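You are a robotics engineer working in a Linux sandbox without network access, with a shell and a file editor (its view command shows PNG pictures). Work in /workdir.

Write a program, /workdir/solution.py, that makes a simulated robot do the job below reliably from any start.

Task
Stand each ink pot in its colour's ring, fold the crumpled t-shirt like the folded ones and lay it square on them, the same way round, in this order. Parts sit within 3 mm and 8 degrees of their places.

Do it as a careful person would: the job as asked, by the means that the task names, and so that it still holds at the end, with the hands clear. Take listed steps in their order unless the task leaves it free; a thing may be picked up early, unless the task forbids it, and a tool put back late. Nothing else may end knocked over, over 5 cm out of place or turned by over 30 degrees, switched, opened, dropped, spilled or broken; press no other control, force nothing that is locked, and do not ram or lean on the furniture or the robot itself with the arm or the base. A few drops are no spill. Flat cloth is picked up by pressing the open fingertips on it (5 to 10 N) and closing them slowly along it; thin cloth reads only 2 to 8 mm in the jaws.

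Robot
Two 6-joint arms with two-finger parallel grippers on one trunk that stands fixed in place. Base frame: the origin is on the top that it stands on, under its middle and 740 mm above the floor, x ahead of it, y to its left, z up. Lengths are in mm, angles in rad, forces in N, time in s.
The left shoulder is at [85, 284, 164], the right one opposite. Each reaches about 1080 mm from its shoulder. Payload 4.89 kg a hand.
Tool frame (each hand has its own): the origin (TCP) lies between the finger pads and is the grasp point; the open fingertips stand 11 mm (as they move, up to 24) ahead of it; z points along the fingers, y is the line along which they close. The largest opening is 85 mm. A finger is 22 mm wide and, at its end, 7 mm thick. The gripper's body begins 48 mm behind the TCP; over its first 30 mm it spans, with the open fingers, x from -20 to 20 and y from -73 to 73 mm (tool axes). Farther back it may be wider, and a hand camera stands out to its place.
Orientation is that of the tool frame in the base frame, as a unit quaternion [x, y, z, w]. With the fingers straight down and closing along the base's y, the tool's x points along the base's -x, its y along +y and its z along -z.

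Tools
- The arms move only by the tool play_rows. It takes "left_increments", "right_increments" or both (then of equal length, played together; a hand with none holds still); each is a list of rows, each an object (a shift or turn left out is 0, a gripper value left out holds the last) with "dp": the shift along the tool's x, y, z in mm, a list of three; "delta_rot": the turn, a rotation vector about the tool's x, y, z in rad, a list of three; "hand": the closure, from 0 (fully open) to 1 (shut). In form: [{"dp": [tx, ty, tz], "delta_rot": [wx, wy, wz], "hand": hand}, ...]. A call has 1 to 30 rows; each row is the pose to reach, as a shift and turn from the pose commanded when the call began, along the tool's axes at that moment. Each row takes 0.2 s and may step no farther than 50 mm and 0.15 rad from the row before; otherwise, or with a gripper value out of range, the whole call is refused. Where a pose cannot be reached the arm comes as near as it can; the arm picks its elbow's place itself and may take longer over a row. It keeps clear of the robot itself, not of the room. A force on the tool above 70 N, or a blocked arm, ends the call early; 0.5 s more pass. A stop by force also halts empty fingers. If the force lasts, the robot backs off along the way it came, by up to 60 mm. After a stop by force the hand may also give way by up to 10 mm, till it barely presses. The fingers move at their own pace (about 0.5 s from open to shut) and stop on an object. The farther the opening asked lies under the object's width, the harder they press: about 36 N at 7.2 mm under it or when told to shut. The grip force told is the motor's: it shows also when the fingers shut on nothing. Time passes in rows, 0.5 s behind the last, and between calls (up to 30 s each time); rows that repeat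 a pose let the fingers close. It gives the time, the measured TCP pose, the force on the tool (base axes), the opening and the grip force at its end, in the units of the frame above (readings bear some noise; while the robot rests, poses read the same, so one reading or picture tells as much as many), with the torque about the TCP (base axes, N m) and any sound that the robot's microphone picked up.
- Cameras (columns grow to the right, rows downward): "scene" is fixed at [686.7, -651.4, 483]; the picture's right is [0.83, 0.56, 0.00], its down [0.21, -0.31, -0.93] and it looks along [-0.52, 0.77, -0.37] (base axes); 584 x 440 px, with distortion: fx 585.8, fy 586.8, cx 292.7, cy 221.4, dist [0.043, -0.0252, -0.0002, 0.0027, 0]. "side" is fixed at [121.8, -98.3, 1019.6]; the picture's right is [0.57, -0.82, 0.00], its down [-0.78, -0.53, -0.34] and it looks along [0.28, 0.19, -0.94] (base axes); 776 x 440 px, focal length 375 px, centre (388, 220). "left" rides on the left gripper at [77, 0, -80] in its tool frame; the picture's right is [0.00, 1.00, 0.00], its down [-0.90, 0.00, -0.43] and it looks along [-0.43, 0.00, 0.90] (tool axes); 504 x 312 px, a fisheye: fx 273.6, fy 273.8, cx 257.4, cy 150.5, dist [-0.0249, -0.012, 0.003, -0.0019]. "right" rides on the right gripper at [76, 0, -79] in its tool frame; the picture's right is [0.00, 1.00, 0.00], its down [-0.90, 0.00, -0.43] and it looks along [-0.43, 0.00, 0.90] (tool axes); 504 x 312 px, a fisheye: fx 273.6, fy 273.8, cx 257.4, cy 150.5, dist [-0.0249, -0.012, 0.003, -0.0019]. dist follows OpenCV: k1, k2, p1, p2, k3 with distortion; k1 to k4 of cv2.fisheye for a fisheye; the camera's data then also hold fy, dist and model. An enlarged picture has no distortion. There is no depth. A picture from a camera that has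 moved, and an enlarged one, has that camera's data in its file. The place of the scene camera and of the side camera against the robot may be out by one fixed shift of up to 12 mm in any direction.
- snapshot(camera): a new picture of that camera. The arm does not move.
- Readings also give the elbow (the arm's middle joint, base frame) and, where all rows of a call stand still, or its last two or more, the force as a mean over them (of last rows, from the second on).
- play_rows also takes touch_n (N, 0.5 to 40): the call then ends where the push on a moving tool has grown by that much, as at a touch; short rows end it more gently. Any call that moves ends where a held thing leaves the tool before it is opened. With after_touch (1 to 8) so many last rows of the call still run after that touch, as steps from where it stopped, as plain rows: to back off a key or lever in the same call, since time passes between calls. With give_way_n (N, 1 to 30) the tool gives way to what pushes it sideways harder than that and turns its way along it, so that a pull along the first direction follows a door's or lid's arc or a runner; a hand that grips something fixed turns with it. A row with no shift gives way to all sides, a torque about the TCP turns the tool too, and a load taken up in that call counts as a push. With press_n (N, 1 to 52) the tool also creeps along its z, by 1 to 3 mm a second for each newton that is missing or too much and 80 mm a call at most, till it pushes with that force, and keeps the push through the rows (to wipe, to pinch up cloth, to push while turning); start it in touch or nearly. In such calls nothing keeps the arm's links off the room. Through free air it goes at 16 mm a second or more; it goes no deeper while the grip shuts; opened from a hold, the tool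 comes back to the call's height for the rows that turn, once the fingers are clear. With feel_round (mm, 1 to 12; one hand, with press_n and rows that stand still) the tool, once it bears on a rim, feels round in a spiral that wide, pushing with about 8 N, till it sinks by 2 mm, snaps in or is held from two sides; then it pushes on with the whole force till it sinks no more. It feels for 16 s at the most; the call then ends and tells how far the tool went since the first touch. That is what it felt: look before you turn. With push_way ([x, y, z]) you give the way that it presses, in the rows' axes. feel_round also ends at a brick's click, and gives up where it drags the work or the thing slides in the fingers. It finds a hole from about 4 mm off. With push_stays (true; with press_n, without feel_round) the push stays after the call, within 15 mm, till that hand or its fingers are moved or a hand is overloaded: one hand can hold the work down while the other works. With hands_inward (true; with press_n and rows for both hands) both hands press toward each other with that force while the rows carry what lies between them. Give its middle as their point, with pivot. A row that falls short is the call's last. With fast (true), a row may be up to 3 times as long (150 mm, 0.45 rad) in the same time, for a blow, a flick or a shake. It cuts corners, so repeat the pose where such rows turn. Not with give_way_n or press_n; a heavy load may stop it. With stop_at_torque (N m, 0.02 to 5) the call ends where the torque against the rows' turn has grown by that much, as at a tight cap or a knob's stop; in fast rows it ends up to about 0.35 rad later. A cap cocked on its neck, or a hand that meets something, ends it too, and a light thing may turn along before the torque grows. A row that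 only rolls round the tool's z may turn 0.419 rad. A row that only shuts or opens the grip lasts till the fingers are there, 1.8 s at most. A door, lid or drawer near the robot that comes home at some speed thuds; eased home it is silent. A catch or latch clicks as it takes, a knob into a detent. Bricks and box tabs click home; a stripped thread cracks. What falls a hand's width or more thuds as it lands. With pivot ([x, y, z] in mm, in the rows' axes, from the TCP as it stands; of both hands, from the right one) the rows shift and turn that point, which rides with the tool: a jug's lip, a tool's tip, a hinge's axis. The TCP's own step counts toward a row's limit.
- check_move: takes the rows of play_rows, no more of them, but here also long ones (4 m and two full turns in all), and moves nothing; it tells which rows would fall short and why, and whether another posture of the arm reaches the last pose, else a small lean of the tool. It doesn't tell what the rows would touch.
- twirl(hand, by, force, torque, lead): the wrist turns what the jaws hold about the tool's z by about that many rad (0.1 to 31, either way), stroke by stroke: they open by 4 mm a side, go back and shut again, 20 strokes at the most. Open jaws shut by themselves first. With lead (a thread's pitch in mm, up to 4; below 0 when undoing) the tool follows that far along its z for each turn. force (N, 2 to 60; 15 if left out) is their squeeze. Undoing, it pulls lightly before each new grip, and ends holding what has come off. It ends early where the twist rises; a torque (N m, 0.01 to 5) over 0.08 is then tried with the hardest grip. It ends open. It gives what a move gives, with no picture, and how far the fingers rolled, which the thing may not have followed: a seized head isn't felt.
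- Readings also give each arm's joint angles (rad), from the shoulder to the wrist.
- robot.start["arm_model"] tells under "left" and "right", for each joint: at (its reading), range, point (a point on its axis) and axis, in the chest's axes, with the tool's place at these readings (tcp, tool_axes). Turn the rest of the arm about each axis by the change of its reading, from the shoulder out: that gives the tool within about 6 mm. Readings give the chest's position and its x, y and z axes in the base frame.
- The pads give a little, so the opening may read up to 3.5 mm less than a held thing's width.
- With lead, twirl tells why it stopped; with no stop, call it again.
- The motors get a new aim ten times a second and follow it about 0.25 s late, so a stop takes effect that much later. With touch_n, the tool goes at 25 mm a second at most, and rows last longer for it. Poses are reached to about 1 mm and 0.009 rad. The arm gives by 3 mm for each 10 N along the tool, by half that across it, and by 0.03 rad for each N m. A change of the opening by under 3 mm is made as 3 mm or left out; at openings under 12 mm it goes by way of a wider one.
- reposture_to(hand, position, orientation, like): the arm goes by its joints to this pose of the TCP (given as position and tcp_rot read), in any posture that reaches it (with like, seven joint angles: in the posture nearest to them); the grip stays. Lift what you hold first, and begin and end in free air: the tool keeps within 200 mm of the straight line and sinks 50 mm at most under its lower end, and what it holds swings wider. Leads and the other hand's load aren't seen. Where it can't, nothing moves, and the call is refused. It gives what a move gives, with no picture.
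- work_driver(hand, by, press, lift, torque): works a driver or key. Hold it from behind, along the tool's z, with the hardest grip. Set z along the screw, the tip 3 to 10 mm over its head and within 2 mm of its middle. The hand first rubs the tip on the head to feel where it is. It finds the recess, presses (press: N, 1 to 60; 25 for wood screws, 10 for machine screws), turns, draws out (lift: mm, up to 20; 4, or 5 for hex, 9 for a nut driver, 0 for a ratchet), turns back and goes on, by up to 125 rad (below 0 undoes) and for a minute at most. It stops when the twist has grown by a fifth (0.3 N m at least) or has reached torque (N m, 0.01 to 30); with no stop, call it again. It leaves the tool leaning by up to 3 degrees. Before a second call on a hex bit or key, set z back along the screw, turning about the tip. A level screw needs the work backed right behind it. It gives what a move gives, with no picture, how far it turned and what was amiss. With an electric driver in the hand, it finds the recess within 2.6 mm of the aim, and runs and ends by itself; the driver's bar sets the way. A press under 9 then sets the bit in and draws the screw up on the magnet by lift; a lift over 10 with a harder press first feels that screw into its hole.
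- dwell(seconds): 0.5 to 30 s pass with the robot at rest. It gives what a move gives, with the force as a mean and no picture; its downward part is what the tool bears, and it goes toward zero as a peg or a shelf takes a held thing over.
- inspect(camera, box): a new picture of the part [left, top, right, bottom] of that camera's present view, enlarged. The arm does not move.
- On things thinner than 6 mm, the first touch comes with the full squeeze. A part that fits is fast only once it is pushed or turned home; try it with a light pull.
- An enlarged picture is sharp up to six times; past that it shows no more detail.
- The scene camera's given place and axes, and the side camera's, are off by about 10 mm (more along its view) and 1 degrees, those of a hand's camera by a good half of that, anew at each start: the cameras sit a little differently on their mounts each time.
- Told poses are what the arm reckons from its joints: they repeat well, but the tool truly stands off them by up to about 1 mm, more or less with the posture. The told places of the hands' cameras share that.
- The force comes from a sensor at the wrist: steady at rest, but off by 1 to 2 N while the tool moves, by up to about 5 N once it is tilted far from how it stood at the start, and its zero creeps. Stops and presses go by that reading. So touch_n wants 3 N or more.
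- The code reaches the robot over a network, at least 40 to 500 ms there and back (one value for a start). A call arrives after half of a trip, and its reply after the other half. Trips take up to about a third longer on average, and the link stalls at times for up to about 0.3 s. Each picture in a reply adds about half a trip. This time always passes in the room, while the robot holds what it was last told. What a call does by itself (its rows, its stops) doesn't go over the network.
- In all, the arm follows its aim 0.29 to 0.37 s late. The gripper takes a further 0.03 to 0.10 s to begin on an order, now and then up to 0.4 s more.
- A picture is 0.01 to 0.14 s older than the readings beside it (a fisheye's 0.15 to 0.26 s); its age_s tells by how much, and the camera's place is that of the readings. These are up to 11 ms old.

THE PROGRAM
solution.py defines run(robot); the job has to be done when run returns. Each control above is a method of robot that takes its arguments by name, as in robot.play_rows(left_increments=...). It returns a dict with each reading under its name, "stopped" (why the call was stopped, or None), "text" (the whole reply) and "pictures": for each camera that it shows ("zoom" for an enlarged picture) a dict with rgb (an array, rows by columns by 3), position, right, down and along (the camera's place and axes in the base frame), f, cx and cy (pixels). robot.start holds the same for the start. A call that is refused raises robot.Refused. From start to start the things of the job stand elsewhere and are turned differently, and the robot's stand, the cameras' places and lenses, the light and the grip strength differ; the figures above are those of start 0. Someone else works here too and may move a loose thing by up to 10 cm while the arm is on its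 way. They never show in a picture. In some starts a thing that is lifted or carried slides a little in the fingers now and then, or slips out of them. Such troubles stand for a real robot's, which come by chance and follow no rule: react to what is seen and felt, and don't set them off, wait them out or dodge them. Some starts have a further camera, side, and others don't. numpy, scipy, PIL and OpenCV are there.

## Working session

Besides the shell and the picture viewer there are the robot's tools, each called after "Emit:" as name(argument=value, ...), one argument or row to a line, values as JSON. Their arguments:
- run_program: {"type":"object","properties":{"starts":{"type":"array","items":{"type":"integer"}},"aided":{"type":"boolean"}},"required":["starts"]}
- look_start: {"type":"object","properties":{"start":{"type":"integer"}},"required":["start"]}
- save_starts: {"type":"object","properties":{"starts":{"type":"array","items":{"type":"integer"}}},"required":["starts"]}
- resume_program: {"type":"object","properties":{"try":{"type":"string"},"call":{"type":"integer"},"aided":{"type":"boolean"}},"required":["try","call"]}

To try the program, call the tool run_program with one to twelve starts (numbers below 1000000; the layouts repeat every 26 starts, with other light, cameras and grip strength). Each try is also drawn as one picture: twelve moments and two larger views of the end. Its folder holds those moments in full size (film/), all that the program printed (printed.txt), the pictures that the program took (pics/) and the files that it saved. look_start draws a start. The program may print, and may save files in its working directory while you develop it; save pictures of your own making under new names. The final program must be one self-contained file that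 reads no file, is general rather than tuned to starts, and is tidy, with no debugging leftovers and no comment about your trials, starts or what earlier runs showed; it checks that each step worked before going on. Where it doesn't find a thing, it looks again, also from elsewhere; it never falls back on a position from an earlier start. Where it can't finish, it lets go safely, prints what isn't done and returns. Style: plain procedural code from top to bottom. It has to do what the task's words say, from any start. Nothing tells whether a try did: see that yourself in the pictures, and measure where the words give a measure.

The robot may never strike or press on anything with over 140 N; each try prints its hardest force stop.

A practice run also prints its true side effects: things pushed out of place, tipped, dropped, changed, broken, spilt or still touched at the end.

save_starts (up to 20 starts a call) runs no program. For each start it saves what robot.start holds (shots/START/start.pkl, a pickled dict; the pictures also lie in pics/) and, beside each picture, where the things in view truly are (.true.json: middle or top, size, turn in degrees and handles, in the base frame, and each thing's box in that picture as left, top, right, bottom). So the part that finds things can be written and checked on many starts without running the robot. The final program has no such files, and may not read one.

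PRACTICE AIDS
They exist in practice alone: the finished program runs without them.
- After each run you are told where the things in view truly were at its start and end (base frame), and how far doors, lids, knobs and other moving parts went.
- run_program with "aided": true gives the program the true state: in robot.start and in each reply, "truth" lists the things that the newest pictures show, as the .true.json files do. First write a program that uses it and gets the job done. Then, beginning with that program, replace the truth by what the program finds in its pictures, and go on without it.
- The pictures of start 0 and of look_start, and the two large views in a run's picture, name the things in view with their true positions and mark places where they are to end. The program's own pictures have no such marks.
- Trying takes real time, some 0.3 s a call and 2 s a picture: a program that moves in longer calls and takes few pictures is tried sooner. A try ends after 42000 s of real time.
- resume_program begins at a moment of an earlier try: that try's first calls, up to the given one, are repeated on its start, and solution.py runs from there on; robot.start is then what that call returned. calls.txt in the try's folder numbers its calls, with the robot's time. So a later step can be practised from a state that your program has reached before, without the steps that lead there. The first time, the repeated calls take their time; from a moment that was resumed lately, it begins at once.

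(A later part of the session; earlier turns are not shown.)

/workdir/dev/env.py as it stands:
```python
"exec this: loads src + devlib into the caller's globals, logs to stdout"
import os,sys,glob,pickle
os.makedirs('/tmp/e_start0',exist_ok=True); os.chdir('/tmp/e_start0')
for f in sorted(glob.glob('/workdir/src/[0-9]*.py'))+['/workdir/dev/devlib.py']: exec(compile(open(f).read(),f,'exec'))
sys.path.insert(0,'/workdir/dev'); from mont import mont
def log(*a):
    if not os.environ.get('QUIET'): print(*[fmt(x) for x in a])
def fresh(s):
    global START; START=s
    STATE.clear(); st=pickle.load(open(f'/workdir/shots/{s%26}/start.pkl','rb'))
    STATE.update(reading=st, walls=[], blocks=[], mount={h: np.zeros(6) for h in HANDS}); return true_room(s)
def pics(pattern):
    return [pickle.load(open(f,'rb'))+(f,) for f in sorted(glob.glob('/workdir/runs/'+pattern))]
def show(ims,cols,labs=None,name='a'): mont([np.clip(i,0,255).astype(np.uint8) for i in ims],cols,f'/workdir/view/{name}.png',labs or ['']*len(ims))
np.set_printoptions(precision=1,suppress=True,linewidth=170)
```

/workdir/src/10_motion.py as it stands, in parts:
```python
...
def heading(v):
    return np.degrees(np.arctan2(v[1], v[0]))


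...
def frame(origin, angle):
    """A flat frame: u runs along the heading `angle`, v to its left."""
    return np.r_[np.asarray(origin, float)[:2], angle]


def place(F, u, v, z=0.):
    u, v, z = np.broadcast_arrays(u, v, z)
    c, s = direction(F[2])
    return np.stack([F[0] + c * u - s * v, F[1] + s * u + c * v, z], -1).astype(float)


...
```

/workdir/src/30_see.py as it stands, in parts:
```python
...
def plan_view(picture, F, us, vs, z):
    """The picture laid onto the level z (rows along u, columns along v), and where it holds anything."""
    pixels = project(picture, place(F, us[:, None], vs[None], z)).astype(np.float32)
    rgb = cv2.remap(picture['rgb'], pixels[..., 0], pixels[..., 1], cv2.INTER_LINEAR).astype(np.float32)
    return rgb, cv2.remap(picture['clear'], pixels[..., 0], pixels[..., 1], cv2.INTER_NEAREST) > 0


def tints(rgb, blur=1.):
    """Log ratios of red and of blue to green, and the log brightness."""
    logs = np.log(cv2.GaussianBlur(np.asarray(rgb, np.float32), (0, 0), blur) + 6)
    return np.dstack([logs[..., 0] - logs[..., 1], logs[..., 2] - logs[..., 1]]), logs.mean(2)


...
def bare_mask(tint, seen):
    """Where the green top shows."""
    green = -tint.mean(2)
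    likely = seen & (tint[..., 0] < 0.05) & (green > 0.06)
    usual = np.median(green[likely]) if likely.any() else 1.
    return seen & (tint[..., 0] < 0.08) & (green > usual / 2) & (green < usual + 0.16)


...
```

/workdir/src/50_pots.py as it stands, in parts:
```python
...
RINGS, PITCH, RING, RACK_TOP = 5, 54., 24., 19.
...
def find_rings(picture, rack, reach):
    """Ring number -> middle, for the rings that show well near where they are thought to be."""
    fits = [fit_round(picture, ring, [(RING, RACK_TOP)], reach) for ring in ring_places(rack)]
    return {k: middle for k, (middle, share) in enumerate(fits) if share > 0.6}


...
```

```bash
cd /workdir && export OMP_NUM_THREADS=1; cat > dev/t_ring.py <<'EOF'
import os; os.environ['QUIET']='1'
exec(open('/workdir/dev/env.py').read())
for run in sorted(glob.glob('/workdir/runs/0[23][029]_start*')):
    s=int(run.split('start')[-1]); T=fresh(s)
    for p,r,truth,f in pics(os.path.basename(run)+'/my/*rack*.pkl'):
        if 'clear' not in p: continue
        rack=frame(place(T,377,-175),T[2])
        rings=find_rings(p,rack,18)
        out=[]
        at_,al=tints(p['rgb']); bare=bare_mask(at_,p['clear']>0); neutral=np.median(at_[bare],0)+[.2,.1]
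        for k in range(5):
            if k not in rings: out.append(' '*22); continue
            off=np.arange(-34.,35); rr=np.hypot(off[:,None],off)
            rgb,seen=plan_view(p,frame(rings[k],0),off,off,RACK_TOP)
            t,l=tints(rgb,.7); band=seen&(abs(rr-21)<1); wood=seen&(abs(rr-26.5)<1)
            a=np.median(t[band],0)-neutral
            out.append(f'{np.linalg.norm(a):4.2f} {heading(a):5.0f} V{np.median(rgb[band].max(1)):4.0f} {np.median(rgb[band].max(1))/np.median(rgb[wood].max(1)):4.2f}|')
        print(f[14:-4].ljust(26), neutral.round(2)*100, *out)
EOF
python3 dev/t_ring.py
```

```text
029_start0/my/003_rackr    [ 4. -4.] 0.15   -69 V  95 0.39| 0.71  -179 V 200 0.83| 0.92  -123 V 182 0.76| 0.97   -58 V 234 0.98| 1.18   -14 V 212 0.89|
029_start0/my/004_rackr    [ 3. -3.] 0.15   -67 V  80 0.33| 0.83  -179 V 170 0.72| 1.04  -124 V 167 0.71| 0.75   -58 V 238 0.98| 1.08   -11 V 226 0.94|
029_start0/my/005_rackr    [ 3. -3.]                        0.72  -178 V 192 0.80| 1.01  -123 V 166 0.71| 1.06   -58 V 233 1.01|                       
029_start0/my/006_rackl    [ 6. -0.] 0.11   -69 V 113 0.44| 0.86  -180 V 242 0.95| 1.13  -126 V 216 0.85| 1.04   -64 V 250 0.98| 1.52    -9 V 242 0.95|
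029_start0/my/007_rackl    [ 6. -1.]                        0.96   180 V 250 0.98| 1.07  -129 V 234 0.92| 1.05   -64 V 255 1.00| 1.85    -5 V 242 0.95|
029_start0/my/008_rackl    [ 6. -1.] 0.04   -66 V 101 0.40| 1.15   180 V 204 0.80| 1.30  -128 V 208 0.82| 0.87   -67 V 255 1.00|                       
029_start1/my/005_rackr    [8. 2.] 0.09   -68 V  99 0.39| 0.93  -179 V 216 0.86| 1.17  -125 V 194 0.78| 0.84   -62 V 249 0.98| 1.31    -9 V 240 0.94|
029_start1/my/006_rackr    [7. 1.] 0.05   -71 V 118 0.46| 1.00  -180 V 204 0.82| 1.26  -130 V 172 0.72| 1.44   -61 V 245 1.02|                       
029_start1/my/007_rackr    [7. 1.]                        0.98   180 V 217 0.90| 1.25  -128 V 198 0.81| 1.05   -62 V 246 0.99| 1.94    -5 V 236 0.96|
029_start1/my/008_rackl    [7. 4.] 0.10   -83 V 115 0.46| 0.73  -178 V 220 0.89| 0.95  -126 V 204 0.84| 0.65   -63 V 237 0.96| 0.98   -12 V 226 0.91|
029_start1/my/009_rackl    [6. 4.] 0.08   -86 V 128 0.53| 0.73  -178 V 217 0.91| 0.99  -125 V 198 0.85| 0.56   -64 V 223 0.98| 0.92   -11 V 213 0.95|
029_start1/my/010_rackl    [6. 4.]                        0.87  -178 V 216 0.86| 1.15  -124 V 197 0.79| 0.76   -62 V 240 0.98| 1.12   -12 V 228 0.93|
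029_start2/my/005_rackr    [0. 9.] 0.05   -78 V  94 0.38| 0.90  -179 V 239 0.94| 1.14  -126 V 209 0.82| 0.71   -63 V 242 0.95| 1.08   -10 V 236 0.93|
029_start2/my/006_rackr    [-0.  9.] 0.02  -156 V 119 0.47| 1.01   180 V 239 0.94| 1.22  -129 V 203 0.81| 1.21   -62 V 252 1.00|                       
029_start2/my/007_rackr    [-0.  9.]                        0.97  -180 V 243 0.98| 1.19  -128 V 217 0.86| 0.75   -62 V 239 0.96| 1.57    -6 V 240 0.96|
029_start2/my/008_rackl    [8. 2.] 0.06   -83 V 111 0.45| 0.79  -179 V 220 0.89| 0.99  -127 V 211 0.85| 0.65   -63 V 250 0.98| 1.08   -11 V 240 0.94|
029_start2/my/009_rackl    [8. 2.] 0.03  -142 V 142 0.56| 0.81  -180 V 234 0.92| 1.13  -129 V 214 0.84| 0.76   -66 V 254 1.00| 1.28    -8 V 254 1.00|
029_start2/my/010_rackl    [8. 2.]                        0.86  -179 V 242 0.95| 1.18  -128 V 228 0.89| 0.71   -69 V 254 1.00| 1.34    -7 V 254 1.00|
029_start22/my/003_rackr   [  9. -11.] 0.26   -51 V  68 0.27| 1.10   179 V 211 0.85| 1.33  -120 V 201 0.81| 0.66   -59 V 246 0.96| 1.41   -11 V 236 0.93|
029_start22/my/004_rackr   [ 13. -13.] 0.14   -41 V  83 0.33| 1.47   179 V 217 0.85| 1.56  -123 V 212 0.83| 0.51   -63 V 255 1.00| 1.33    -6 V 253 0.99|
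029_start22/my/005_rackr   [  9. -12.]                        1.22   178 V 214 0.86| 1.47  -122 V 202 0.80| 0.70   -57 V 254 1.00| 1.77    -6 V 253 0.99|
029_start22/my/006_rackl   [ 13. -10.] 0.21   -63 V  97 0.38| 0.92   178 V 248 0.97| 1.17  -122 V 239 0.94| 0.36   -73 V 251 0.98| 1.03   -12 V 240 0.94|
029_start22/my/007_rackl   [ 14. -11.]                        1.00   174 V 255 1.00| 1.12  -123 V 255 1.00| 0.29   -95 V 255 1.00| 1.19    -8 V 254 0.99|
029_start22/my/008_rackl   [ 14. -12.]                        1.32   179 V 241 0.95| 1.34  -124 V 237 0.93| 0.38   -67 V 255 1.00|                       
029_start3/my/003_rackr    [ 2. -2.] 0.29   -60 V  24 0.12| 1.22   179 V 168 0.72| 1.36  -125 V 167 0.69| 1.31   -61 V 247 0.97| 1.65   -11 V 228 0.89|
029_start3/my/004_rackr    [-1. -3.] 0.06   -26 V  23 0.12| 1.24   178 V 154 0.71| 1.37  -128 V 154 0.68| 1.48   -59 V 237 1.03| 1.93    -5 V 208 0.94|
029_start3/my/005_rackr    [ 0. -2.] 0.06   -41 V  17 0.09| 1.54   179 V 131 0.67| 1.69  -128 V 132 0.63| 1.77   -61 V 232 1.06| 2.00    -5 V 207 0.95|
029_start3/my/006_rackl    [0. 2.]                        1.06  -179 V 161 0.74| 1.26  -126 V 150 0.69| 1.21   -58 V 236 0.99| 1.29   -13 V 218 0.87|
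029_start3/my/007_rackl    [-0.  1.]                        1.29   179 V 181 0.76| 1.50  -129 V 166 0.69| 1.51   -61 V 250 1.04| 1.75    -8 V 227 0.92|
029_start3/my/008_rackl    [-0.  1.]                        1.28   179 V 184 0.76| 1.50  -129 V 170 0.69| 1.50   -61 V 252 1.03| 1.75    -7 V 231 0.91|
029_start4/my/003_rackr    [ 8. -0.] 0.11   -83 V 112 0.47| 0.64  -179 V 220 0.90| 0.83  -126 V 207 0.84| 0.73   -61 V 241 0.97| 0.98   -14 V 229 0.91|
029_start4/my/004_rackr    [8. 0.] 0.16   -81 V  82 0.37| 0.65  -177 V 166 0.75| 0.79  -124 V 180 0.79|                        0.53   -13 V 224 0.95|
029_start4/my/005_rackr    [8. 0.]                                               0.77  -122 V 190 0.81| 0.65   -60 V 232 0.99|                       
029_start4/my/006_rackl    [12. -1.] 0.12   -74 V 133 0.52| 0.60  -179 V 235 0.94| 0.92  -125 V 211 0.84| 0.67   -63 V 244 0.96| 1.18   -11 V 231 0.91|
029_start4/my/007_rackl    [13. -1.]                                               0.81  -127 V 245 0.96| 0.52   -67 V 252 0.99| 1.38    -9 V 228 0.92|
029_start4/my/008_rackl    [12. -1.] 0.12   -71 V  67 0.26| 1.13   180 V 176 0.69| 1.07  -126 V 222 0.87| 0.32   -89 V 254 1.00|                       
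029_start8/my/003_rackr    [ 6. -8.] 0.19   -45 V  41 0.19| 1.32   178 V 181 0.83| 1.48  -125 V 166 0.76| 1.40   -62 V 217 0.98| 1.88    -9 V 185 0.88|
029_start8/my/004_rackr    [ 6. -7.] 0.10   -12 V  43 0.19| 1.77   179 V 171 0.78| 1.70  -125 V 166 0.75| 0.98   -60 V 224 1.00| 1.85    -4 V 213 0.94|
029_start8/my/005_rackr    [ 2. -6.]                        1.43   179 V 174 0.82| 1.63  -125 V 159 0.74| 1.64   -61 V 219 1.05| 2.11    -4 V 177 0.94|
029_start8/my/006_rackl    [ 8. -4.] 0.19   -58 V  79 0.34| 0.95   178 V 216 0.89| 1.21  -122 V 205 0.85| 0.53   -61 V 235 0.96| 1.14   -11 V 224 0.90|
029_start8/my/007_rackl    [ 8. -5.]                        1.21   178 V 232 0.93| 1.29  -125 V 225 0.90| 0.52   -60 V 244 0.98| 1.45    -7 V 239 0.96|
029_start8/my/008_rackl    [ 9. -4.] 0.13   -39 V  56 0.25| 1.61   179 V 192 0.84| 1.57  -123 V 199 0.85| 0.76   -61 V 232 0.99|                       
029_start9/my/005_rackr    [ 1. -1.] 0.18   -56 V  52 0.22| 0.95  -180 V 164 0.74| 1.21  -124 V 149 0.67| 1.14   -58 V 228 0.98| 1.36   -11 V 208 0.89|
029_start9/my/006_rackr    [ 1. -1.] 0.08   -57 V  52 0.23| 1.11   180 V 159 0.68| 1.27  -128 V 165 0.68| 1.33   -59 V 241 1.03|                       
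029_start9/my/007_rackr    [ 0. -1.]                        1.10   179 V 192 0.76| 1.22  -127 V 183 0.73| 1.41   -59 V 245 1.03| 1.75    -8 V 205 0.92|
029_start9/my/008_rackl    [-0. -2.] 0.07   -55 V  64 0.25| 1.15   179 V 217 0.85| 1.30  -127 V 207 0.81| 1.06   -66 V 249 0.98| 1.51    -9 V 238 0.93|
029_start9/my/009_rackl    [-0. -2.]                        1.25   179 V 238 0.93| 1.37  -129 V 215 0.84| 1.25   -66 V 255 1.00| 1.80    -4 V 255 1.00|
029_start9/my/010_rackl    [-0. -2.]                        1.25   179 V 238 0.93| 1.36  -129 V 215 0.84| 1.25   -66 V 255 1.00| 1.79    -4 V 254 1.00|
030_start0/my/004_rackr    [ 4. -4.] 0.15   -68 V 101 0.40| 0.72  -179 V 217 0.85| 0.94  -123 V 199 0.79| 0.96   -60 V 246 0.97| 1.20   -14 V 233 0.91|
030_start0/my/005_rackr    [ 4. -3.] 0.13   -72 V  90 0.38| 0.78  -179 V 172 0.73| 1.01  -124 V 168 0.72| 0.76   -58 V 234 0.98| 1.06   -11 V 224 0.94|
030_start0/my/006_rackr    [ 3. -3.]                        0.72  -178 V 210 0.82| 1.03  -124 V 180 0.71| 1.04   -58 V 248 0.99| 1.33   -12 V 225 0.92|
030_start0/my/007_rackl    [ 6. -0.] 0.11   -70 V 117 0.46| 0.85  -180 V 248 0.97| 1.13  -126 V 221 0.87| 0.96   -66 V 251 0.98| 1.48   -10 V 242 0.95|
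030_start0/my/008_rackl    [ 6. -1.]                        0.92   179 V 255 1.00| 1.06  -129 V 250 0.98| 0.95   -66 V 255 1.00| 1.81    -5 V 253 0.99|
030_start0/my/009_rackl    [ 6. -1.] 0.05   -65 V  93 0.37| 1.14   180 V 185 0.75| 1.31  -128 V 189 0.75| 0.93   -62 V 255 1.00|                       
030_start17/my/004_rackr   [ 9. -5.] 0.19   -37 V  72 0.28| 1.08   179 V 197 0.79| 1.38  -123 V 183 0.73| 1.22   -64 V 250 0.98| 1.77   -10 V 243 0.95|
030_start17/my/005_rackr   [11. -6.] 0.11   -47 V  91 0.37| 1.18   179 V 173 0.72| 1.52  -125 V 170 0.70| 1.04   -61 V 248 0.99| 1.82    -5 V 242 0.96|
030_start17/my/006_rackr   [ 9. -5.]                        1.05   179 V 179 0.74| 1.46  -125 V 163 0.67| 1.40   -60 V 250 1.01| 2.02    -5 V 236 0.95|
030_start17/my/007_rackl   [12. -3.] 0.14   -75 V 140 0.55| 0.66   178 V 250 0.98| 0.95  -124 V 246 0.96| 0.27   -92 V 252 0.99| 0.64   -12 V 241 0.95|
030_start17/my/008_rackl   [11. -4.]                        0.77   179 V 242 0.96| 1.05  -125 V 241 0.95| 0.38   -69 V 254 1.00| 1.10    -8 V 251 0.98|
030_start17/my/009_rackl   [13. -4.] 0.11   -76 V 143 0.56| 0.90  -179 V 233 0.92| 1.27  -123 V 232 0.91| 0.30   -75 V 253 1.00|                       
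030_start17/my/025_rack    [ 9. -5.] 0.16   -46 V  58 0.26| 1.05   179 V 130 0.63| 1.44  -125 V 112 0.55| 1.62   -55 V 208 0.95| 1.75   -10 V 218 0.87|
030_start17/my/026_rack    [ 9. -6.]                                                                      1.63   -54 V 224 1.01| 1.99    -5 V 233 0.95|
030_start23/my/004_rackr   [ 5. -2.] 0.17   -52 V  34 0.16| 1.20   177 V 154 0.70| 1.44  -125 V 151 0.65| 0.67   -67 V 251 0.98| 1.28   -12 V 240 0.94|
030_start23/my/005_rackr   [ 5. -4.] 0.05   -24 V  25 0.13| 1.72   177 V 132 0.67| 1.73  -128 V 143 0.62| 0.56   -67 V 255 1.00| 1.21    -7 V 255 1.00|
030_start23/my/006_rackr   [ 6. -4.] 0.02   -39 V  35 0.16| 1.43   176 V 159 0.72| 1.56  -131 V 137 0.60| 0.66   -74 V 255 1.00| 1.32    -7 V 255 1.00|
030_start23/my/007_rackl   [ 3. -3.] 0.16   -47 V  38 0.18| 1.27   179 V 152 0.75| 1.47  -127 V 128 0.66| 1.02   -62 V 212 0.95| 0.85   -10 V 206 0.90|
030_start23/my/008_rackl   [ 5. -4.]                        1.34   177 V 158 0.77| 1.38  -130 V 144 0.70| 0.93   -62 V 214 0.99| 1.10    -8 V 214 0.98|
030_start23/my/009_rackl   [ 3. -4.] 0.07   -39 V  22 0.11| 1.68   178 V 142 0.72| 1.56  -129 V 133 0.68| 0.92   -62 V 199 0.99|                       
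030_start6/my/004_rackr    [-4.  2.] 0.11   -51 V  65 0.27| 0.90   180 V 182 0.79| 1.13  -127 V 157 0.71| 1.32   -54 V 218 1.00| 1.52    -9 V 185 0.86|
030_start6/my/005_rackr    [-4.  2.] 0.02    -9 V  46 0.20| 1.31   178 V 171 0.75| 1.34  -130 V 168 0.69| 1.16   -60 V 254 1.00| 1.64    -5 V 252 0.99|
030_start6/my/006_rackr    [-4.  2.]                        1.15   179 V 200 0.79| 1.35  -129 V 161 0.67| 1.48   -56 V 253 1.06| 1.86    -5 V 208 0.92|
030_start6/my/007_rackl    [-2.  1.] 0.14   -64 V  86 0.38| 0.68  -177 V 191 0.85| 0.95  -123 V 159 0.73| 1.13   -57 V 208 0.99| 1.31   -13 V 176 0.88|
030_start6/my/008_rackl    [-1.  1.]                        0.59  -176 V 215 0.86| 0.78  -123 V 201 0.81| 0.92   -56 V 237 1.00| 1.15   -14 V 189 0.90|
030_start6/my/009_rackl    [-3.  0.] 0.20   -62 V  54 0.28| 0.65  -175 V 130 0.71| 0.91  -120 V 152 0.71| 0.81   -55 V 228 0.99|                       
032_start29/my/003_rackr   [ 9. -3.] 0.15   -56 V  26 0.12| 1.31   179 V 164 0.70| 1.40  -125 V 197 0.78| 1.07   -69 V 252 0.99| 1.58    -9 V 245 0.96|
032_start29/my/004_rackr   [ 7. -5.] 0.03   -31 V  28 0.14| 1.52   178 V 154 0.66| 1.52  -127 V 197 0.78| 1.03   -66 V 255 1.00| 1.76    -5 V 254 1.00|
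032_start29/my/005_rackr   [ 8. -3.]                        1.50   179 V 143 0.67| 1.64  -127 V 176 0.70| 1.35   -67 V 254 1.00| 1.95    -5 V 254 1.00|
032_start29/my/006_rackl   [ 7. -3.] 0.39   -63 V  52 0.24| 0.73   180 V 151 0.71| 1.05  -121 V 160 0.69| 0.77   -62 V 247 0.97| 0.78   -19 V 239 0.94|
032_start29/my/007_rackl   [ 8. -3.]                        1.31   178 V 150 0.69| 1.50  -128 V 144 0.65| 1.36   -64 V 240 1.00| 1.94    -8 V 225 0.95|
032_start29/my/008_rackl   [ 8. -3.]                        1.20   178 V 152 0.68| 1.39  -128 V 151 0.67| 1.23   -63 V 250 0.98| 1.57   -11 V 235 0.92|
032_start31/my/003_rackr   [  9. -11.] 0.25   -55 V  85 0.33| 1.07   178 V 231 0.91| 1.27  -122 V 220 0.86| 0.51   -63 V 251 0.98| 1.14   -11 V 242 0.95|
032_start31/my/004_rackr   [ 10. -11.] 0.17   -60 V 105 0.41| 1.12   178 V 222 0.88| 1.39  -123 V 215 0.85| 0.49   -59 V 250 0.99| 1.44    -6 V 245 0.98|
032_start31/my/005_rackr   [  8. -11.]                        1.16   178 V 225 0.89| 1.42  -122 V 212 0.83| 0.59   -58 V 255 1.00| 1.49    -6 V 254 1.00|
032_start31/my/006_rackl   [ 8. -7.] 0.18   -78 V 109 0.43| 0.68   174 V 249 0.98| 0.81  -125 V 248 0.97|                        0.47    -8 V 242 0.95|
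032_start31/my/007_rackl   [ 7. -7.]                        0.64   174 V 254 1.00| 0.88  -125 V 254 1.00| 0.23   -78 V 254 1.00| 0.86    -7 V 250 0.98|
032_start31/my/008_rackl   [ 7. -8.]                        0.63   173 V 253 0.99| 0.84  -126 V 252 0.99| 0.21   -81 V 253 0.99| 0.70    -8 V 246 0.96|
032_start31/my/024_rack    [  9. -11.] 0.24   -58 V  81 0.32| 0.97   179 V 192 0.79| 1.36  -123 V 150 0.65| 0.79   -60 V 240 0.95| 1.41   -11 V 231 0.91|
032_start31/my/025_rack    [  8. -12.]                                               1.56  -126 V 157 0.63| 1.18   -62 V 254 1.00|                       
032_start31/my/026_rack    [  9. -11.] 0.24   -58 V  79 0.32| 0.97   179 V 186 0.78| 1.37  -123 V 146 0.65| 0.84   -61 V 234 0.95| 1.43   -11 V 226 0.91|
032_start31/my/027_rack    [  8. -12.]                                               1.55  -126 V 157 0.63| 1.22   -63 V 254 1.00|                       
032_start31/my/028_rack    [  9. -11.] 0.24   -57 V  89 0.35| 0.97   179 V 210 0.82| 1.37  -122 V 164 0.67| 0.79   -63 V 248 0.97| 1.41   -11 V 241 0.95|
032_start31/my/032_rack    [  9. -11.] 0.24   -60 V  95 0.37| 0.97   179 V 222 0.87| 1.36  -123 V 176 0.70| 0.76   -68 V 249 0.98| 1.34   -12 V 241 0.95|
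032_start31/my/033_rack    [  8. -12.]                                               1.56  -126 V 150 0.62| 1.24   -62 V 250 1.00|                       
032_start31/my/034_rack    [  9. -11.] 0.24   -59 V  88 0.35| 0.97   179 V 209 0.82| 1.36  -123 V 160 0.65| 0.80   -63 V 249 0.98| 1.39   -11 V 240 0.94|
032_start31/my/035_rack    [  8. -12.]                                               1.57  -126 V 146 0.61| 1.20   -62 V 249 1.00|                       
032_start31/my/036_rack    [  9. -11.] 0.24   -58 V  87 0.34| 0.98   180 V 204 0.80| 1.37  -123 V 160 0.66| 0.78   -61 V 248 0.97| 1.39   -11 V 241 0.95|
032_start31/my/040_rack    [  9. -11.] 0.25   -59 V  89 0.35| 0.98   179 V 208 0.82| 1.36  -122 V 164 0.67| 0.80   -63 V 249 0.98| 1.37   -11 V 241 0.95|
032_start31/my/041_rack    [  8. -12.]                                               1.56  -126 V 153 0.62| 1.19   -61 V 254 1.00|                       
032_start31/my/042_rack    [  9. -11.] 0.24   -58 V  80 0.32| 0.98   179 V 191 0.79| 1.38  -122 V 150 0.66| 0.79   -61 V 239 0.95| 1.43   -11 V 229 0.91|
< truncated lines 100-114 >
...  -11 V 241 0.95|
032_start31/my/067_rack    [  8. -12.]                                               1.57  -126 V 147 0.62| 1.26   -62 V 243 1.00|                       
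032_start31/my/068_rack    [  9. -11.] 0.24   -57 V  80 0.32| 0.99   179 V 189 0.78| 1.39  -122 V 149 0.65| 0.82   -61 V 239 0.95| 1.42   -11 V 230 0.91|
032_start31/my/072_rack    [  9. -11.] 0.23   -58 V  94 0.37| 0.98   179 V 220 0.86| 1.37  -122 V 167 0.67| 0.76   -67 V 249 0.98| 1.33   -11 V 240 0.94|
032_start31/my/073_rack    [  8. -12.]                                               1.55  -126 V 172 0.68| 1.14   -66 V 254 1.00|                       
032_start31/my/074_rack    [  9. -11.] 0.24   -58 V  90 0.35| 0.98   179 V 210 0.82| 1.37  -123 V 164 0.66| 0.79   -64 V 248 0.97| 1.39   -11 V 241 0.95|
032_start31/my/075_rack    [  8. -12.]                                               1.56  -126 V 161 0.64| 1.16   -63 V 254 1.00|                       
032_start31/my/076_rack    [  9. -11.] 0.24   -59 V  91 0.36| 0.97   179 V 212 0.83| 1.37  -123 V 168 0.67| 0.79   -65 V 248 0.97| 1.36   -11 V 241 0.95|
032_start31/my/080_rack    [  9. -11.] 0.24   -58 V  89 0.35| 0.96   179 V 209 0.82| 1.37  -123 V 162 0.66| 0.78   -63 V 249 0.98| 1.38   -11 V 241 0.95|
032_start31/my/081_rack    [  8. -12.]                                               1.57  -126 V 153 0.61| 1.19   -62 V 254 1.00|                       
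032_start31/my/082_rack    [  9. -11.] 0.24   -59 V  86 0.34| 0.98   179 V 200 0.80| 1.37  -123 V 157 0.65| 0.81   -61 V 248 0.97| 1.43   -11 V 240 0.94|
032_start31/my/083_rack    [  8. -12.]                                               1.55  -126 V 173 0.68| 1.14   -66 V 254 1.00|                       
032_start31/my/084_rack    [  9. -11.] 0.24   -60 V  93 0.36| 0.97   179 V 215 0.84| 1.35  -123 V 171 0.68| 0.78   -65 V 249 0.98| 1.36   -11 V 241 0.95|
032_start31/my/088_rack    [  9. -11.] 0.24   -58 V  88 0.35| 0.97   179 V 206 0.81| 1.37  -123 V 158 0.65| 0.81   -62 V 248 0.97| 1.41   -11 V 240 0.94|
032_start31/my/089_rack    [  8. -12.]                                               1.57  -126 V 152 0.62| 1.22   -61 V 252 1.00|                       
032_start31/my/090_rack    [  9. -11.] 0.25   -59 V  89 0.35| 0.97   179 V 210 0.83| 1.36  -123 V 164 0.67| 0.80   -63 V 248 0.97| 1.40   -11 V 242 0.95|
032_start31/my/091_rack    [  8. -12.]                                               1.55  -126 V 158 0.62| 1.19   -63 V 254 1.00|                       
032_start31/my/092_rack    [  9. -11.] 0.24   -59 V  86 0.34| 0.97   179 V 205 0.81| 1.37  -123 V 159 0.65| 0.81   -62 V 248 0.97| 1.43   -11 V 240 0.94|
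032_start31/my/096_rack    [  9. -11.] 0.24   -59 V  86 0.34| 0.98   179 V 202 0.80| 1.39  -123 V 158 0.65| 0.83   -62 V 248 0.97| 1.42   -11 V 241 0.95|
032_start31/my/097_rack    [  8. -12.]                                               1.56  -126 V 156 0.62| 1.18   -63 V 254 1.00|                       
032_start31/my/098_rack    [  9. -11.] 0.24   -58 V  88 0.35| 0.98   180 V 205 0.80| 1.37  -123 V 161 0.66| 0.81   -62 V 248 0.97| 1.41   -11 V 241 0.95|
032_start31/my/099_rack    [  8. -12.]                                               1.55  -126 V 166 0.66| 1.18   -64 V 254 1.00|                       
032_start31/my/100_rack    [  9. -11.] 0.24   -59 V  97 0.38| 0.96   179 V 225 0.88| 1.35  -123 V 179 0.70| 0.76   -68 V 249 0.98| 1.31   -12 V 241 0.95|
032_start31/my/104_rack    [  9. -11.] 0.24   -59 V  85 0.33| 0.98   179 V 203 0.80| 1.37  -123 V 159 0.66| 0.79   -62 V 248 0.97| 1.41   -11 V 240 0.94|
032_start31/my/105_rack    [  8. -12.]                                               1.58  -126 V 141 0.62| 1.20   -62 V 234 1.00|                       
032_start31/my/106_rack    [  9. -11.] 0.25   -59 V  83 0.33| 0.98   179 V 198 0.80| 1.38  -122 V 155 0.66| 0.82   -61 V 245 0.96| 1.45   -11 V 235 0.92|
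032_start31/my/107_rack    [  8. -12.]                                               1.56  -126 V 157 0.63| 1.20   -63 V 254 1.00|                       
032_start31/my/108_rack    [  9. -11.] 0.24   -59 V  89 0.35| 0.97   180 V 208 0.82| 1.37  -123 V 160 0.65| 0.81   -63 V 248 0.97| 1.39   -11 V 240 0.94|
032_start31/my/112_rack    [  9. -11.] 0.24   -59 V  91 0.36| 0.97   179 V 208 0.82| 1.37  -123 V 164 0.66| 0.78   -65 V 248 0.97| 1.37   -11 V 241 0.95|
032_start31/my/113_rack    [  8. -12.]                                               1.56  -126 V 159 0.63| 1.16   -63 V 254 1.00|                       
032_start31/my/114_rack    [  9. -11.] 0.24   -59 V  89 0.35| 0.97   180 V 208 0.82| 1.37  -123 V 164 0.67| 0.79   -64 V 249 0.98| 1.38   -11 V 241 0.95|
032_start31/my/115_rack    [  8. -12.]                                               1.56  -126 V 157 0.63| 1.20   -62 V 254 1.00|                       
032_start31/my/116_rack    [  9. -11.] 0.23   -58 V  96 0.38| 0.98   179 V 224 0.88| 1.36  -123 V 176 0.69| 0.77   -68 V 249 0.98| 1.32   -12 V 240 0.94|
032_start31/my/120_rack    [  9. -11.] 0.25   -60 V  87 0.34| 0.97   179 V 204 0.81| 1.36  -123 V 156 0.65| 0.80   -61 V 248 0.97| 1.41   -11 V 240 0.94|
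032_start31/my/121_rack    [  8. -12.]                                               1.55  -126 V 180 0.71| 1.12   -67 V 254 1.00|                       
032_start31/my/122_rack    [  9. -11.] 0.24   -58 V  85 0.33| 0.98   180 V 197 0.78| 1.37  -123 V 156 0.65| 0.81   -62 V 248 0.97| 1.42   -11 V 240 0.94|
032_start31/my/123_rack    [  8. -12.]                                               1.56  -126 V 153 0.61| 1.19   -62 V 254 1.00|                       
032_start31/my/124_rack    [  9. -11.] 0.24   -58 V  91 0.36| 0.97   179 V 214 0.84| 1.35  -123 V 167 0.67| 0.79   -65 V 249 0.98| 1.35   -12 V 241 0.95|
032_start31/my/128_rack    [  9. -11.] 0.23   -58 V  94 0.37| 0.97   179 V 218 0.86| 1.38  -123 V 175 0.69| 0.81   -67 V 248 0.97| 1.32   -11 V 241 0.95|
032_start31/my/129_rack    [  8. -12.]                                               1.56  -126 V 157 0.62| 1.19   -63 V 254 1.00| 0.18   -58 V  73 0.30|
032_start31/my/130_rack    [  9. -11.] 0.24   -59 V  90 0.35| 0.97   179 V 211 0.83| 1.36  -123 V 165 0.66| 0.78   -64 V 248 0.97| 1.38   -11 V 242 0.95|
032_start31/my/131_rack    [  8. -12.]                                               1.55  -126 V 167 0.66| 1.14   -65 V 254 1.00|                       
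032_start31/my/132_rack    [  9. -11.] 0.24   -58 V  91 0.36| 0.97   179 V 215 0.84| 1.35  -123 V 168 0.68| 0.78   -65 V 249 0.98| 1.37   -11 V 242 0.95|
032_start31/my/139_rack    [  9. -11.] 0.24   -59 V  92 0.36| 0.96   179 V 216 0.85| 1.36  -123 V 169 0.68| 0.76   -66 V 249 0.98| 1.35   -12 V 241 0.95|
032_start31/my/140_rack    [  8. -12.]                                               1.55  -126 V 162 0.64| 1.19   -64 V 254 1.00|                       
032_start31/my/141_rack    [  9. -11.] 0.25   -59 V  80 0.32| 0.98   179 V 192 0.80| 1.37  -122 V 152 0.66| 0.81   -61 V 238 0.95| 1.44   -11 V 229 0.91|
032_start31/my/142_rack    [  8. -12.]                                               1.55  -126 V 158 0.62| 1.17   -63 V 254 1.00|                       
032_start31/my/143_rack    [  9. -11.] 0.23   -57 V  98 0.38| 0.96   179 V 226 0.89| 1.35  -123 V 176 0.69| 0.74   -69 V 249 0.98| 1.30   -11 V 241 0.95|
032_start31/my/147_rack    [  9. -11.] 0.24   -58 V  91 0.36| 0.98   179 V 210 0.82| 1.38  -123 V 166 0.67| 0.78   -65 V 249 0.98| 1.37   -11 V 241 0.95|
032_start31/my/148_rack    [  8. -12.]                                               1.55  -127 V 160 0.63| 1.15   -65 V 254 1.00|                       
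032_start31/my/149_rack    [  9. -11.] 0.24   -59 V  88 0.35| 0.98   179 V 207 0.81| 1.36  -123 V 161 0.66| 0.82   -63 V 249 0.98| 1.39   -11 V 241 0.95|
032_start31/my/150_rack    [  8. -12.]                                               1.55  -126 V 160 0.63| 1.15   -64 V 254 1.00|                       
032_start31/my/151_rack    [  9. -11.] 0.24   -58 V  90 0.35| 0.97   180 V 209 0.82| 1.37  -123 V 166 0.66| 0.81   -64 V 249 0.98| 1.38   -11 V 242 0.95|
032_start31/my/155_rack    [  9. -11.] 0.25   -59 V  87 0.34| 0.98   180 V 201 0.79| 1.36  -123 V 158 0.66| 0.81   -62 V 248 0.97| 1.40   -11 V 240 0.94|
032_start31/my/156_rack    [  8. -12.]                                               1.56  -126 V 153 0.62| 1.19   -61 V 252 1.00|                       
032_start31/my/157_rack    [  9. -11.] 0.24   -58 V  86 0.34| 0.98   179 V 201 0.79| 1.38  -123 V 159 0.66| 0.83   -61 V 249 0.98| 1.42   -11 V 240 0.94|
032_start31/my/158_rack    [  8. -12.]                                               1.55  -126 V 152 0.62| 1.20   -62 V 254 1.00|                       
032_start31/my/159_rack    [  9. -11.] 0.23   -58 V  95 0.37| 0.97   179 V 222 0.87| 1.36  -123 V 171 0.68| 0.76   -67 V 249 0.98| 1.31   -11 V 240 0.94|
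032_start31/my/163_rack    [  9. -11.] 0.25   -59 V  88 0.35| 0.97   179 V 204 0.80| 1.37  -123 V 159 0.65| 0.83   -62 V 248 0.97| 1.41   -11 V 241 0.95|
032_start31/my/164_rack    [  8. -12.]                                               1.56  -126 V 152 0.62| 1.20   -62 V 254 1.00|                       
032_start31/my/165_rack    [  9. -11.] 0.25   -59 V  85 0.33| 0.97   179 V 200 0.80| 1.36  -123 V 155 0.65| 0.81   -61 V 248 0.97| 1.42   -11 V 238 0.93|
032_start31/my/166_rack    [  8. -12.]                                               1.56  -126 V 160 0.63| 1.17   -64 V 254 1.00|                       
032_start31/my/167_rack    [  9. -11.] 0.25   -60 V  84 0.33| 0.98   179 V 196 0.79| 1.36  -123 V 154 0.65| 0.83   -61 V 246 0.96| 1.41   -11 V 237 0.93|
032_start31/my/171_rack    [  9. -11.] 0.23   -58 V  96 0.38| 0.97   179 V 220 0.86| 1.37  -123 V 175 0.69| 0.80   -67 V 248 0.97| 1.34   -11 V 241 0.95|
032_start31/my/172_rack    [  8. -12.]                                               1.57  -126 V 138 0.61| 1.20   -62 V 233 1.00|                       
032_start31/my/173_rack    [  9. -11.] 0.24   -58 V  85 0.33| 0.98   180 V 202 0.80| 1.37  -122 V 156 0.64| 0.83   -61 V 249 0.98| 1.43   -11 V 240 0.94|
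032_start31/my/174_rack    [  8. -12.]                                               1.57  -126 V 154 0.63| 1.23   -62 V 254 1.00|                       
032_start31/my/175_rack    [  9. -11.] 0.24   -58 V  86 0.34| 0.98   180 V 197 0.78| 1.37  -122 V 158 0.66| 0.81   -61 V 248 0.97| 1.42   -11 V 239 0.94|
032_start31/my/179_rack    [  9. -11.] 0.24   -59 V  88 0.35| 0.97   180 V 209 0.82| 1.36  -122 V 160 0.65| 0.80   -62 V 249 0.98| 1.38   -11 V 240 0.94|
032_start31/my/180_rack    [  8. -12.]                                               1.56  -126 V 163 0.64| 1.21   -64 V 254 1.00|                       
032_start31/my/181_rack    [  9. -11.] 0.25   -58 V  81 0.33| 0.98   180 V 192 0.80| 1.38  -123 V 152 0.66| 0.83   -60 V 238 0.95| 1.44   -11 V 228 0.90|
032_start31/my/182_rack    [  8. -12.]                                               1.56  -126 V 160 0.63| 1.21   -63 V 254 1.00|                       
032_start31/my/183_rack    [  9. -11.] 0.24   -59 V  89 0.35| 0.98   180 V 208 0.82| 1.37  -123 V 164 0.67| 0.78   -63 V 249 0.98| 1.39   -12 V 241 0.95|
032_start31/my/187_rack    [  9. -11.] 0.24   -58 V  81 0.33| 0.97   179 V 188 0.79| 1.38  -123 V 148 0.65| 0.80   -61 V 238 0.95| 1.47   -11 V 229 0.91|
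032_start31/my/188_rack    [  8. -12.]                                               1.56  -126 V 162 0.64| 1.19   -63 V 254 1.00|                       
032_start31/my/189_rack    [  9. -11.] 0.24   -58 V  88 0.35| 0.96   180 V 208 0.82| 1.36  -122 V 162 0.66| 0.82   -63 V 249 0.98| 1.39   -11 V 241 0.95|
032_start31/my/190_rack    [  8. -12.]                                               1.56  -126 V 149 0.62| 1.20   -62 V 250 1.00|                       
032_start31/my/191_rack    [  9. -11.] 0.25   -59 V  86 0.34| 0.98   179 V 202 0.80| 1.37  -122 V 158 0.66| 0.80   -62 V 248 0.97| 1.42   -11 V 240 0.94|
032_start31/my/195_rack    [  9. -11.] 0.25   -58 V  82 0.32| 0.99   180 V 192 0.78| 1.38  -123 V 150 0.64| 0.81   -60 V 243 0.95| 1.42   -11 V 234 0.92|
032_start31/my/196_rack    [  8. -12.]                                               1.56  -126 V 152 0.61| 1.19   -62 V 254 1.00|                       
032_start31/my/197_rack    [  9. -11.] 0.25   -59 V  88 0.35| 0.98   180 V 206 0.81| 1.37  -123 V 160 0.66| 0.79   -63 V 248 0.97| 1.41   -11 V 241 0.95|
032_start31/my/198_rack    [  8. -12.]                                               1.56  -126 V 157 0.63| 1.20   -63 V 254 1.00|                       
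032_start31/my/199_rack    [  9. -11.] 0.25   -60 V  82 0.33| 0.97   179 V 192 0.79| 1.38  -123 V 152 0.66| 0.81   -61 V 241 0.95| 1.44   -11 V 231 0.91|
032_start31/my/203_rack    [  9. -11.] 0.24   -58 V  88 0.35| 0.97   179 V 208 0.82| 1.37  -123 V 161 0.66| 0.80   -63 V 249 0.98| 1.40   -11 V 240 0.94|
032_start31/my/204_rack    [  8. -12.]                                               1.56  -126 V 161 0.64| 1.19   -63 V 254 1.00|                       
032_start31/my/205_rack    [  9. -11.] 0.24   -57 V  87 0.34| 0.99   179 V 204 0.80| 1.38  -122 V 160 0.66| 0.80   -62 V 249 0.98| 1.41   -10 V 241 0.95|
032_start31/my/206_rack    [  8. -12.]                                               1.56  -126 V 158 0.62| 1.19   -63 V 254 1.00|                       
032_start31/my/207_rack    [  9. -11.] 0.24   -57 V  84 0.33| 0.98   179 V 197 0.79| 1.37  -123 V 156 0.66| 0.81   -61 V 246 0.96| 1.45   -11 V 237 0.93|
032_start34/my/004_rackr   [ 4. -1.] 0.12   -53 V  84 0.33| 0.97   179 V 227 0.89| 1.17  -126 V 209 0.82| 1.14   -64 V 249 0.98| 1.54   -10 V 240 0.94|
032_start34/my/005_rackr   [ 4. -1.] 0.04   -51 V  76 0.30| 1.29   179 V 189 0.76| 1.31  -128 V 182 0.73| 0.90   -59 V 254 1.00| 1.57    -5 V 246 0.97|
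032_start34/my/006_rackr   [ 3. -1.]                        1.05   179 V 207 0.83| 1.28  -127 V 183 0.73| 1.29   -61 V 254 1.00| 1.87    -5 V 232 0.94|
032_start34/my/007_rackl   [5. 0.] 0.11   -72 V 108 0.42| 0.78  -179 V 232 0.91| 1.07  -126 V 203 0.80| 0.96   -62 V 248 0.97| 1.47   -11 V 235 0.92|
032_start34/my/008_rackl   [ 5. -1.]                                               1.06  -128 V 222 0.87| 0.98   -61 V 254 1.00| 1.83    -6 V 234 0.94|
032_start34/my/009_rackl   [ 5. -0.] 0.06   -60 V  83 0.33| 1.28   180 V 187 0.74| 1.31  -128 V 190 0.75| 0.91   -61 V 254 1.00|                       
032_start35/my/005_rackr   [ 2. -4.] 0.16   -74 V  95 0.38| 0.80  -180 V 218 0.85| 1.12  -123 V 215 0.84| 0.57   -62 V 245 0.96| 0.99   -12 V 234 0.92|
032_start35/my/006_rackr   [ 2. -5.] 0.09   -67 V  94 0.39| 0.94   180 V 202 0.84| 1.23  -127 V 199 0.83| 1.02   -61 V 236 0.99|                       
032_start35/my/007_rackr   [ 2. -4.]                        0.85   177 V 226 0.89| 1.15  -126 V 220 0.87| 0.70   -59 V 242 0.97| 1.54    -7 V 243 0.97|
032_start35/my/008_rackl   [ 6. -8.]                        1.47   178 V 244 0.96| 1.36  -123 V 241 0.95| 0.34   -69 V 251 0.98| 0.62   -11 V 241 0.95|
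```

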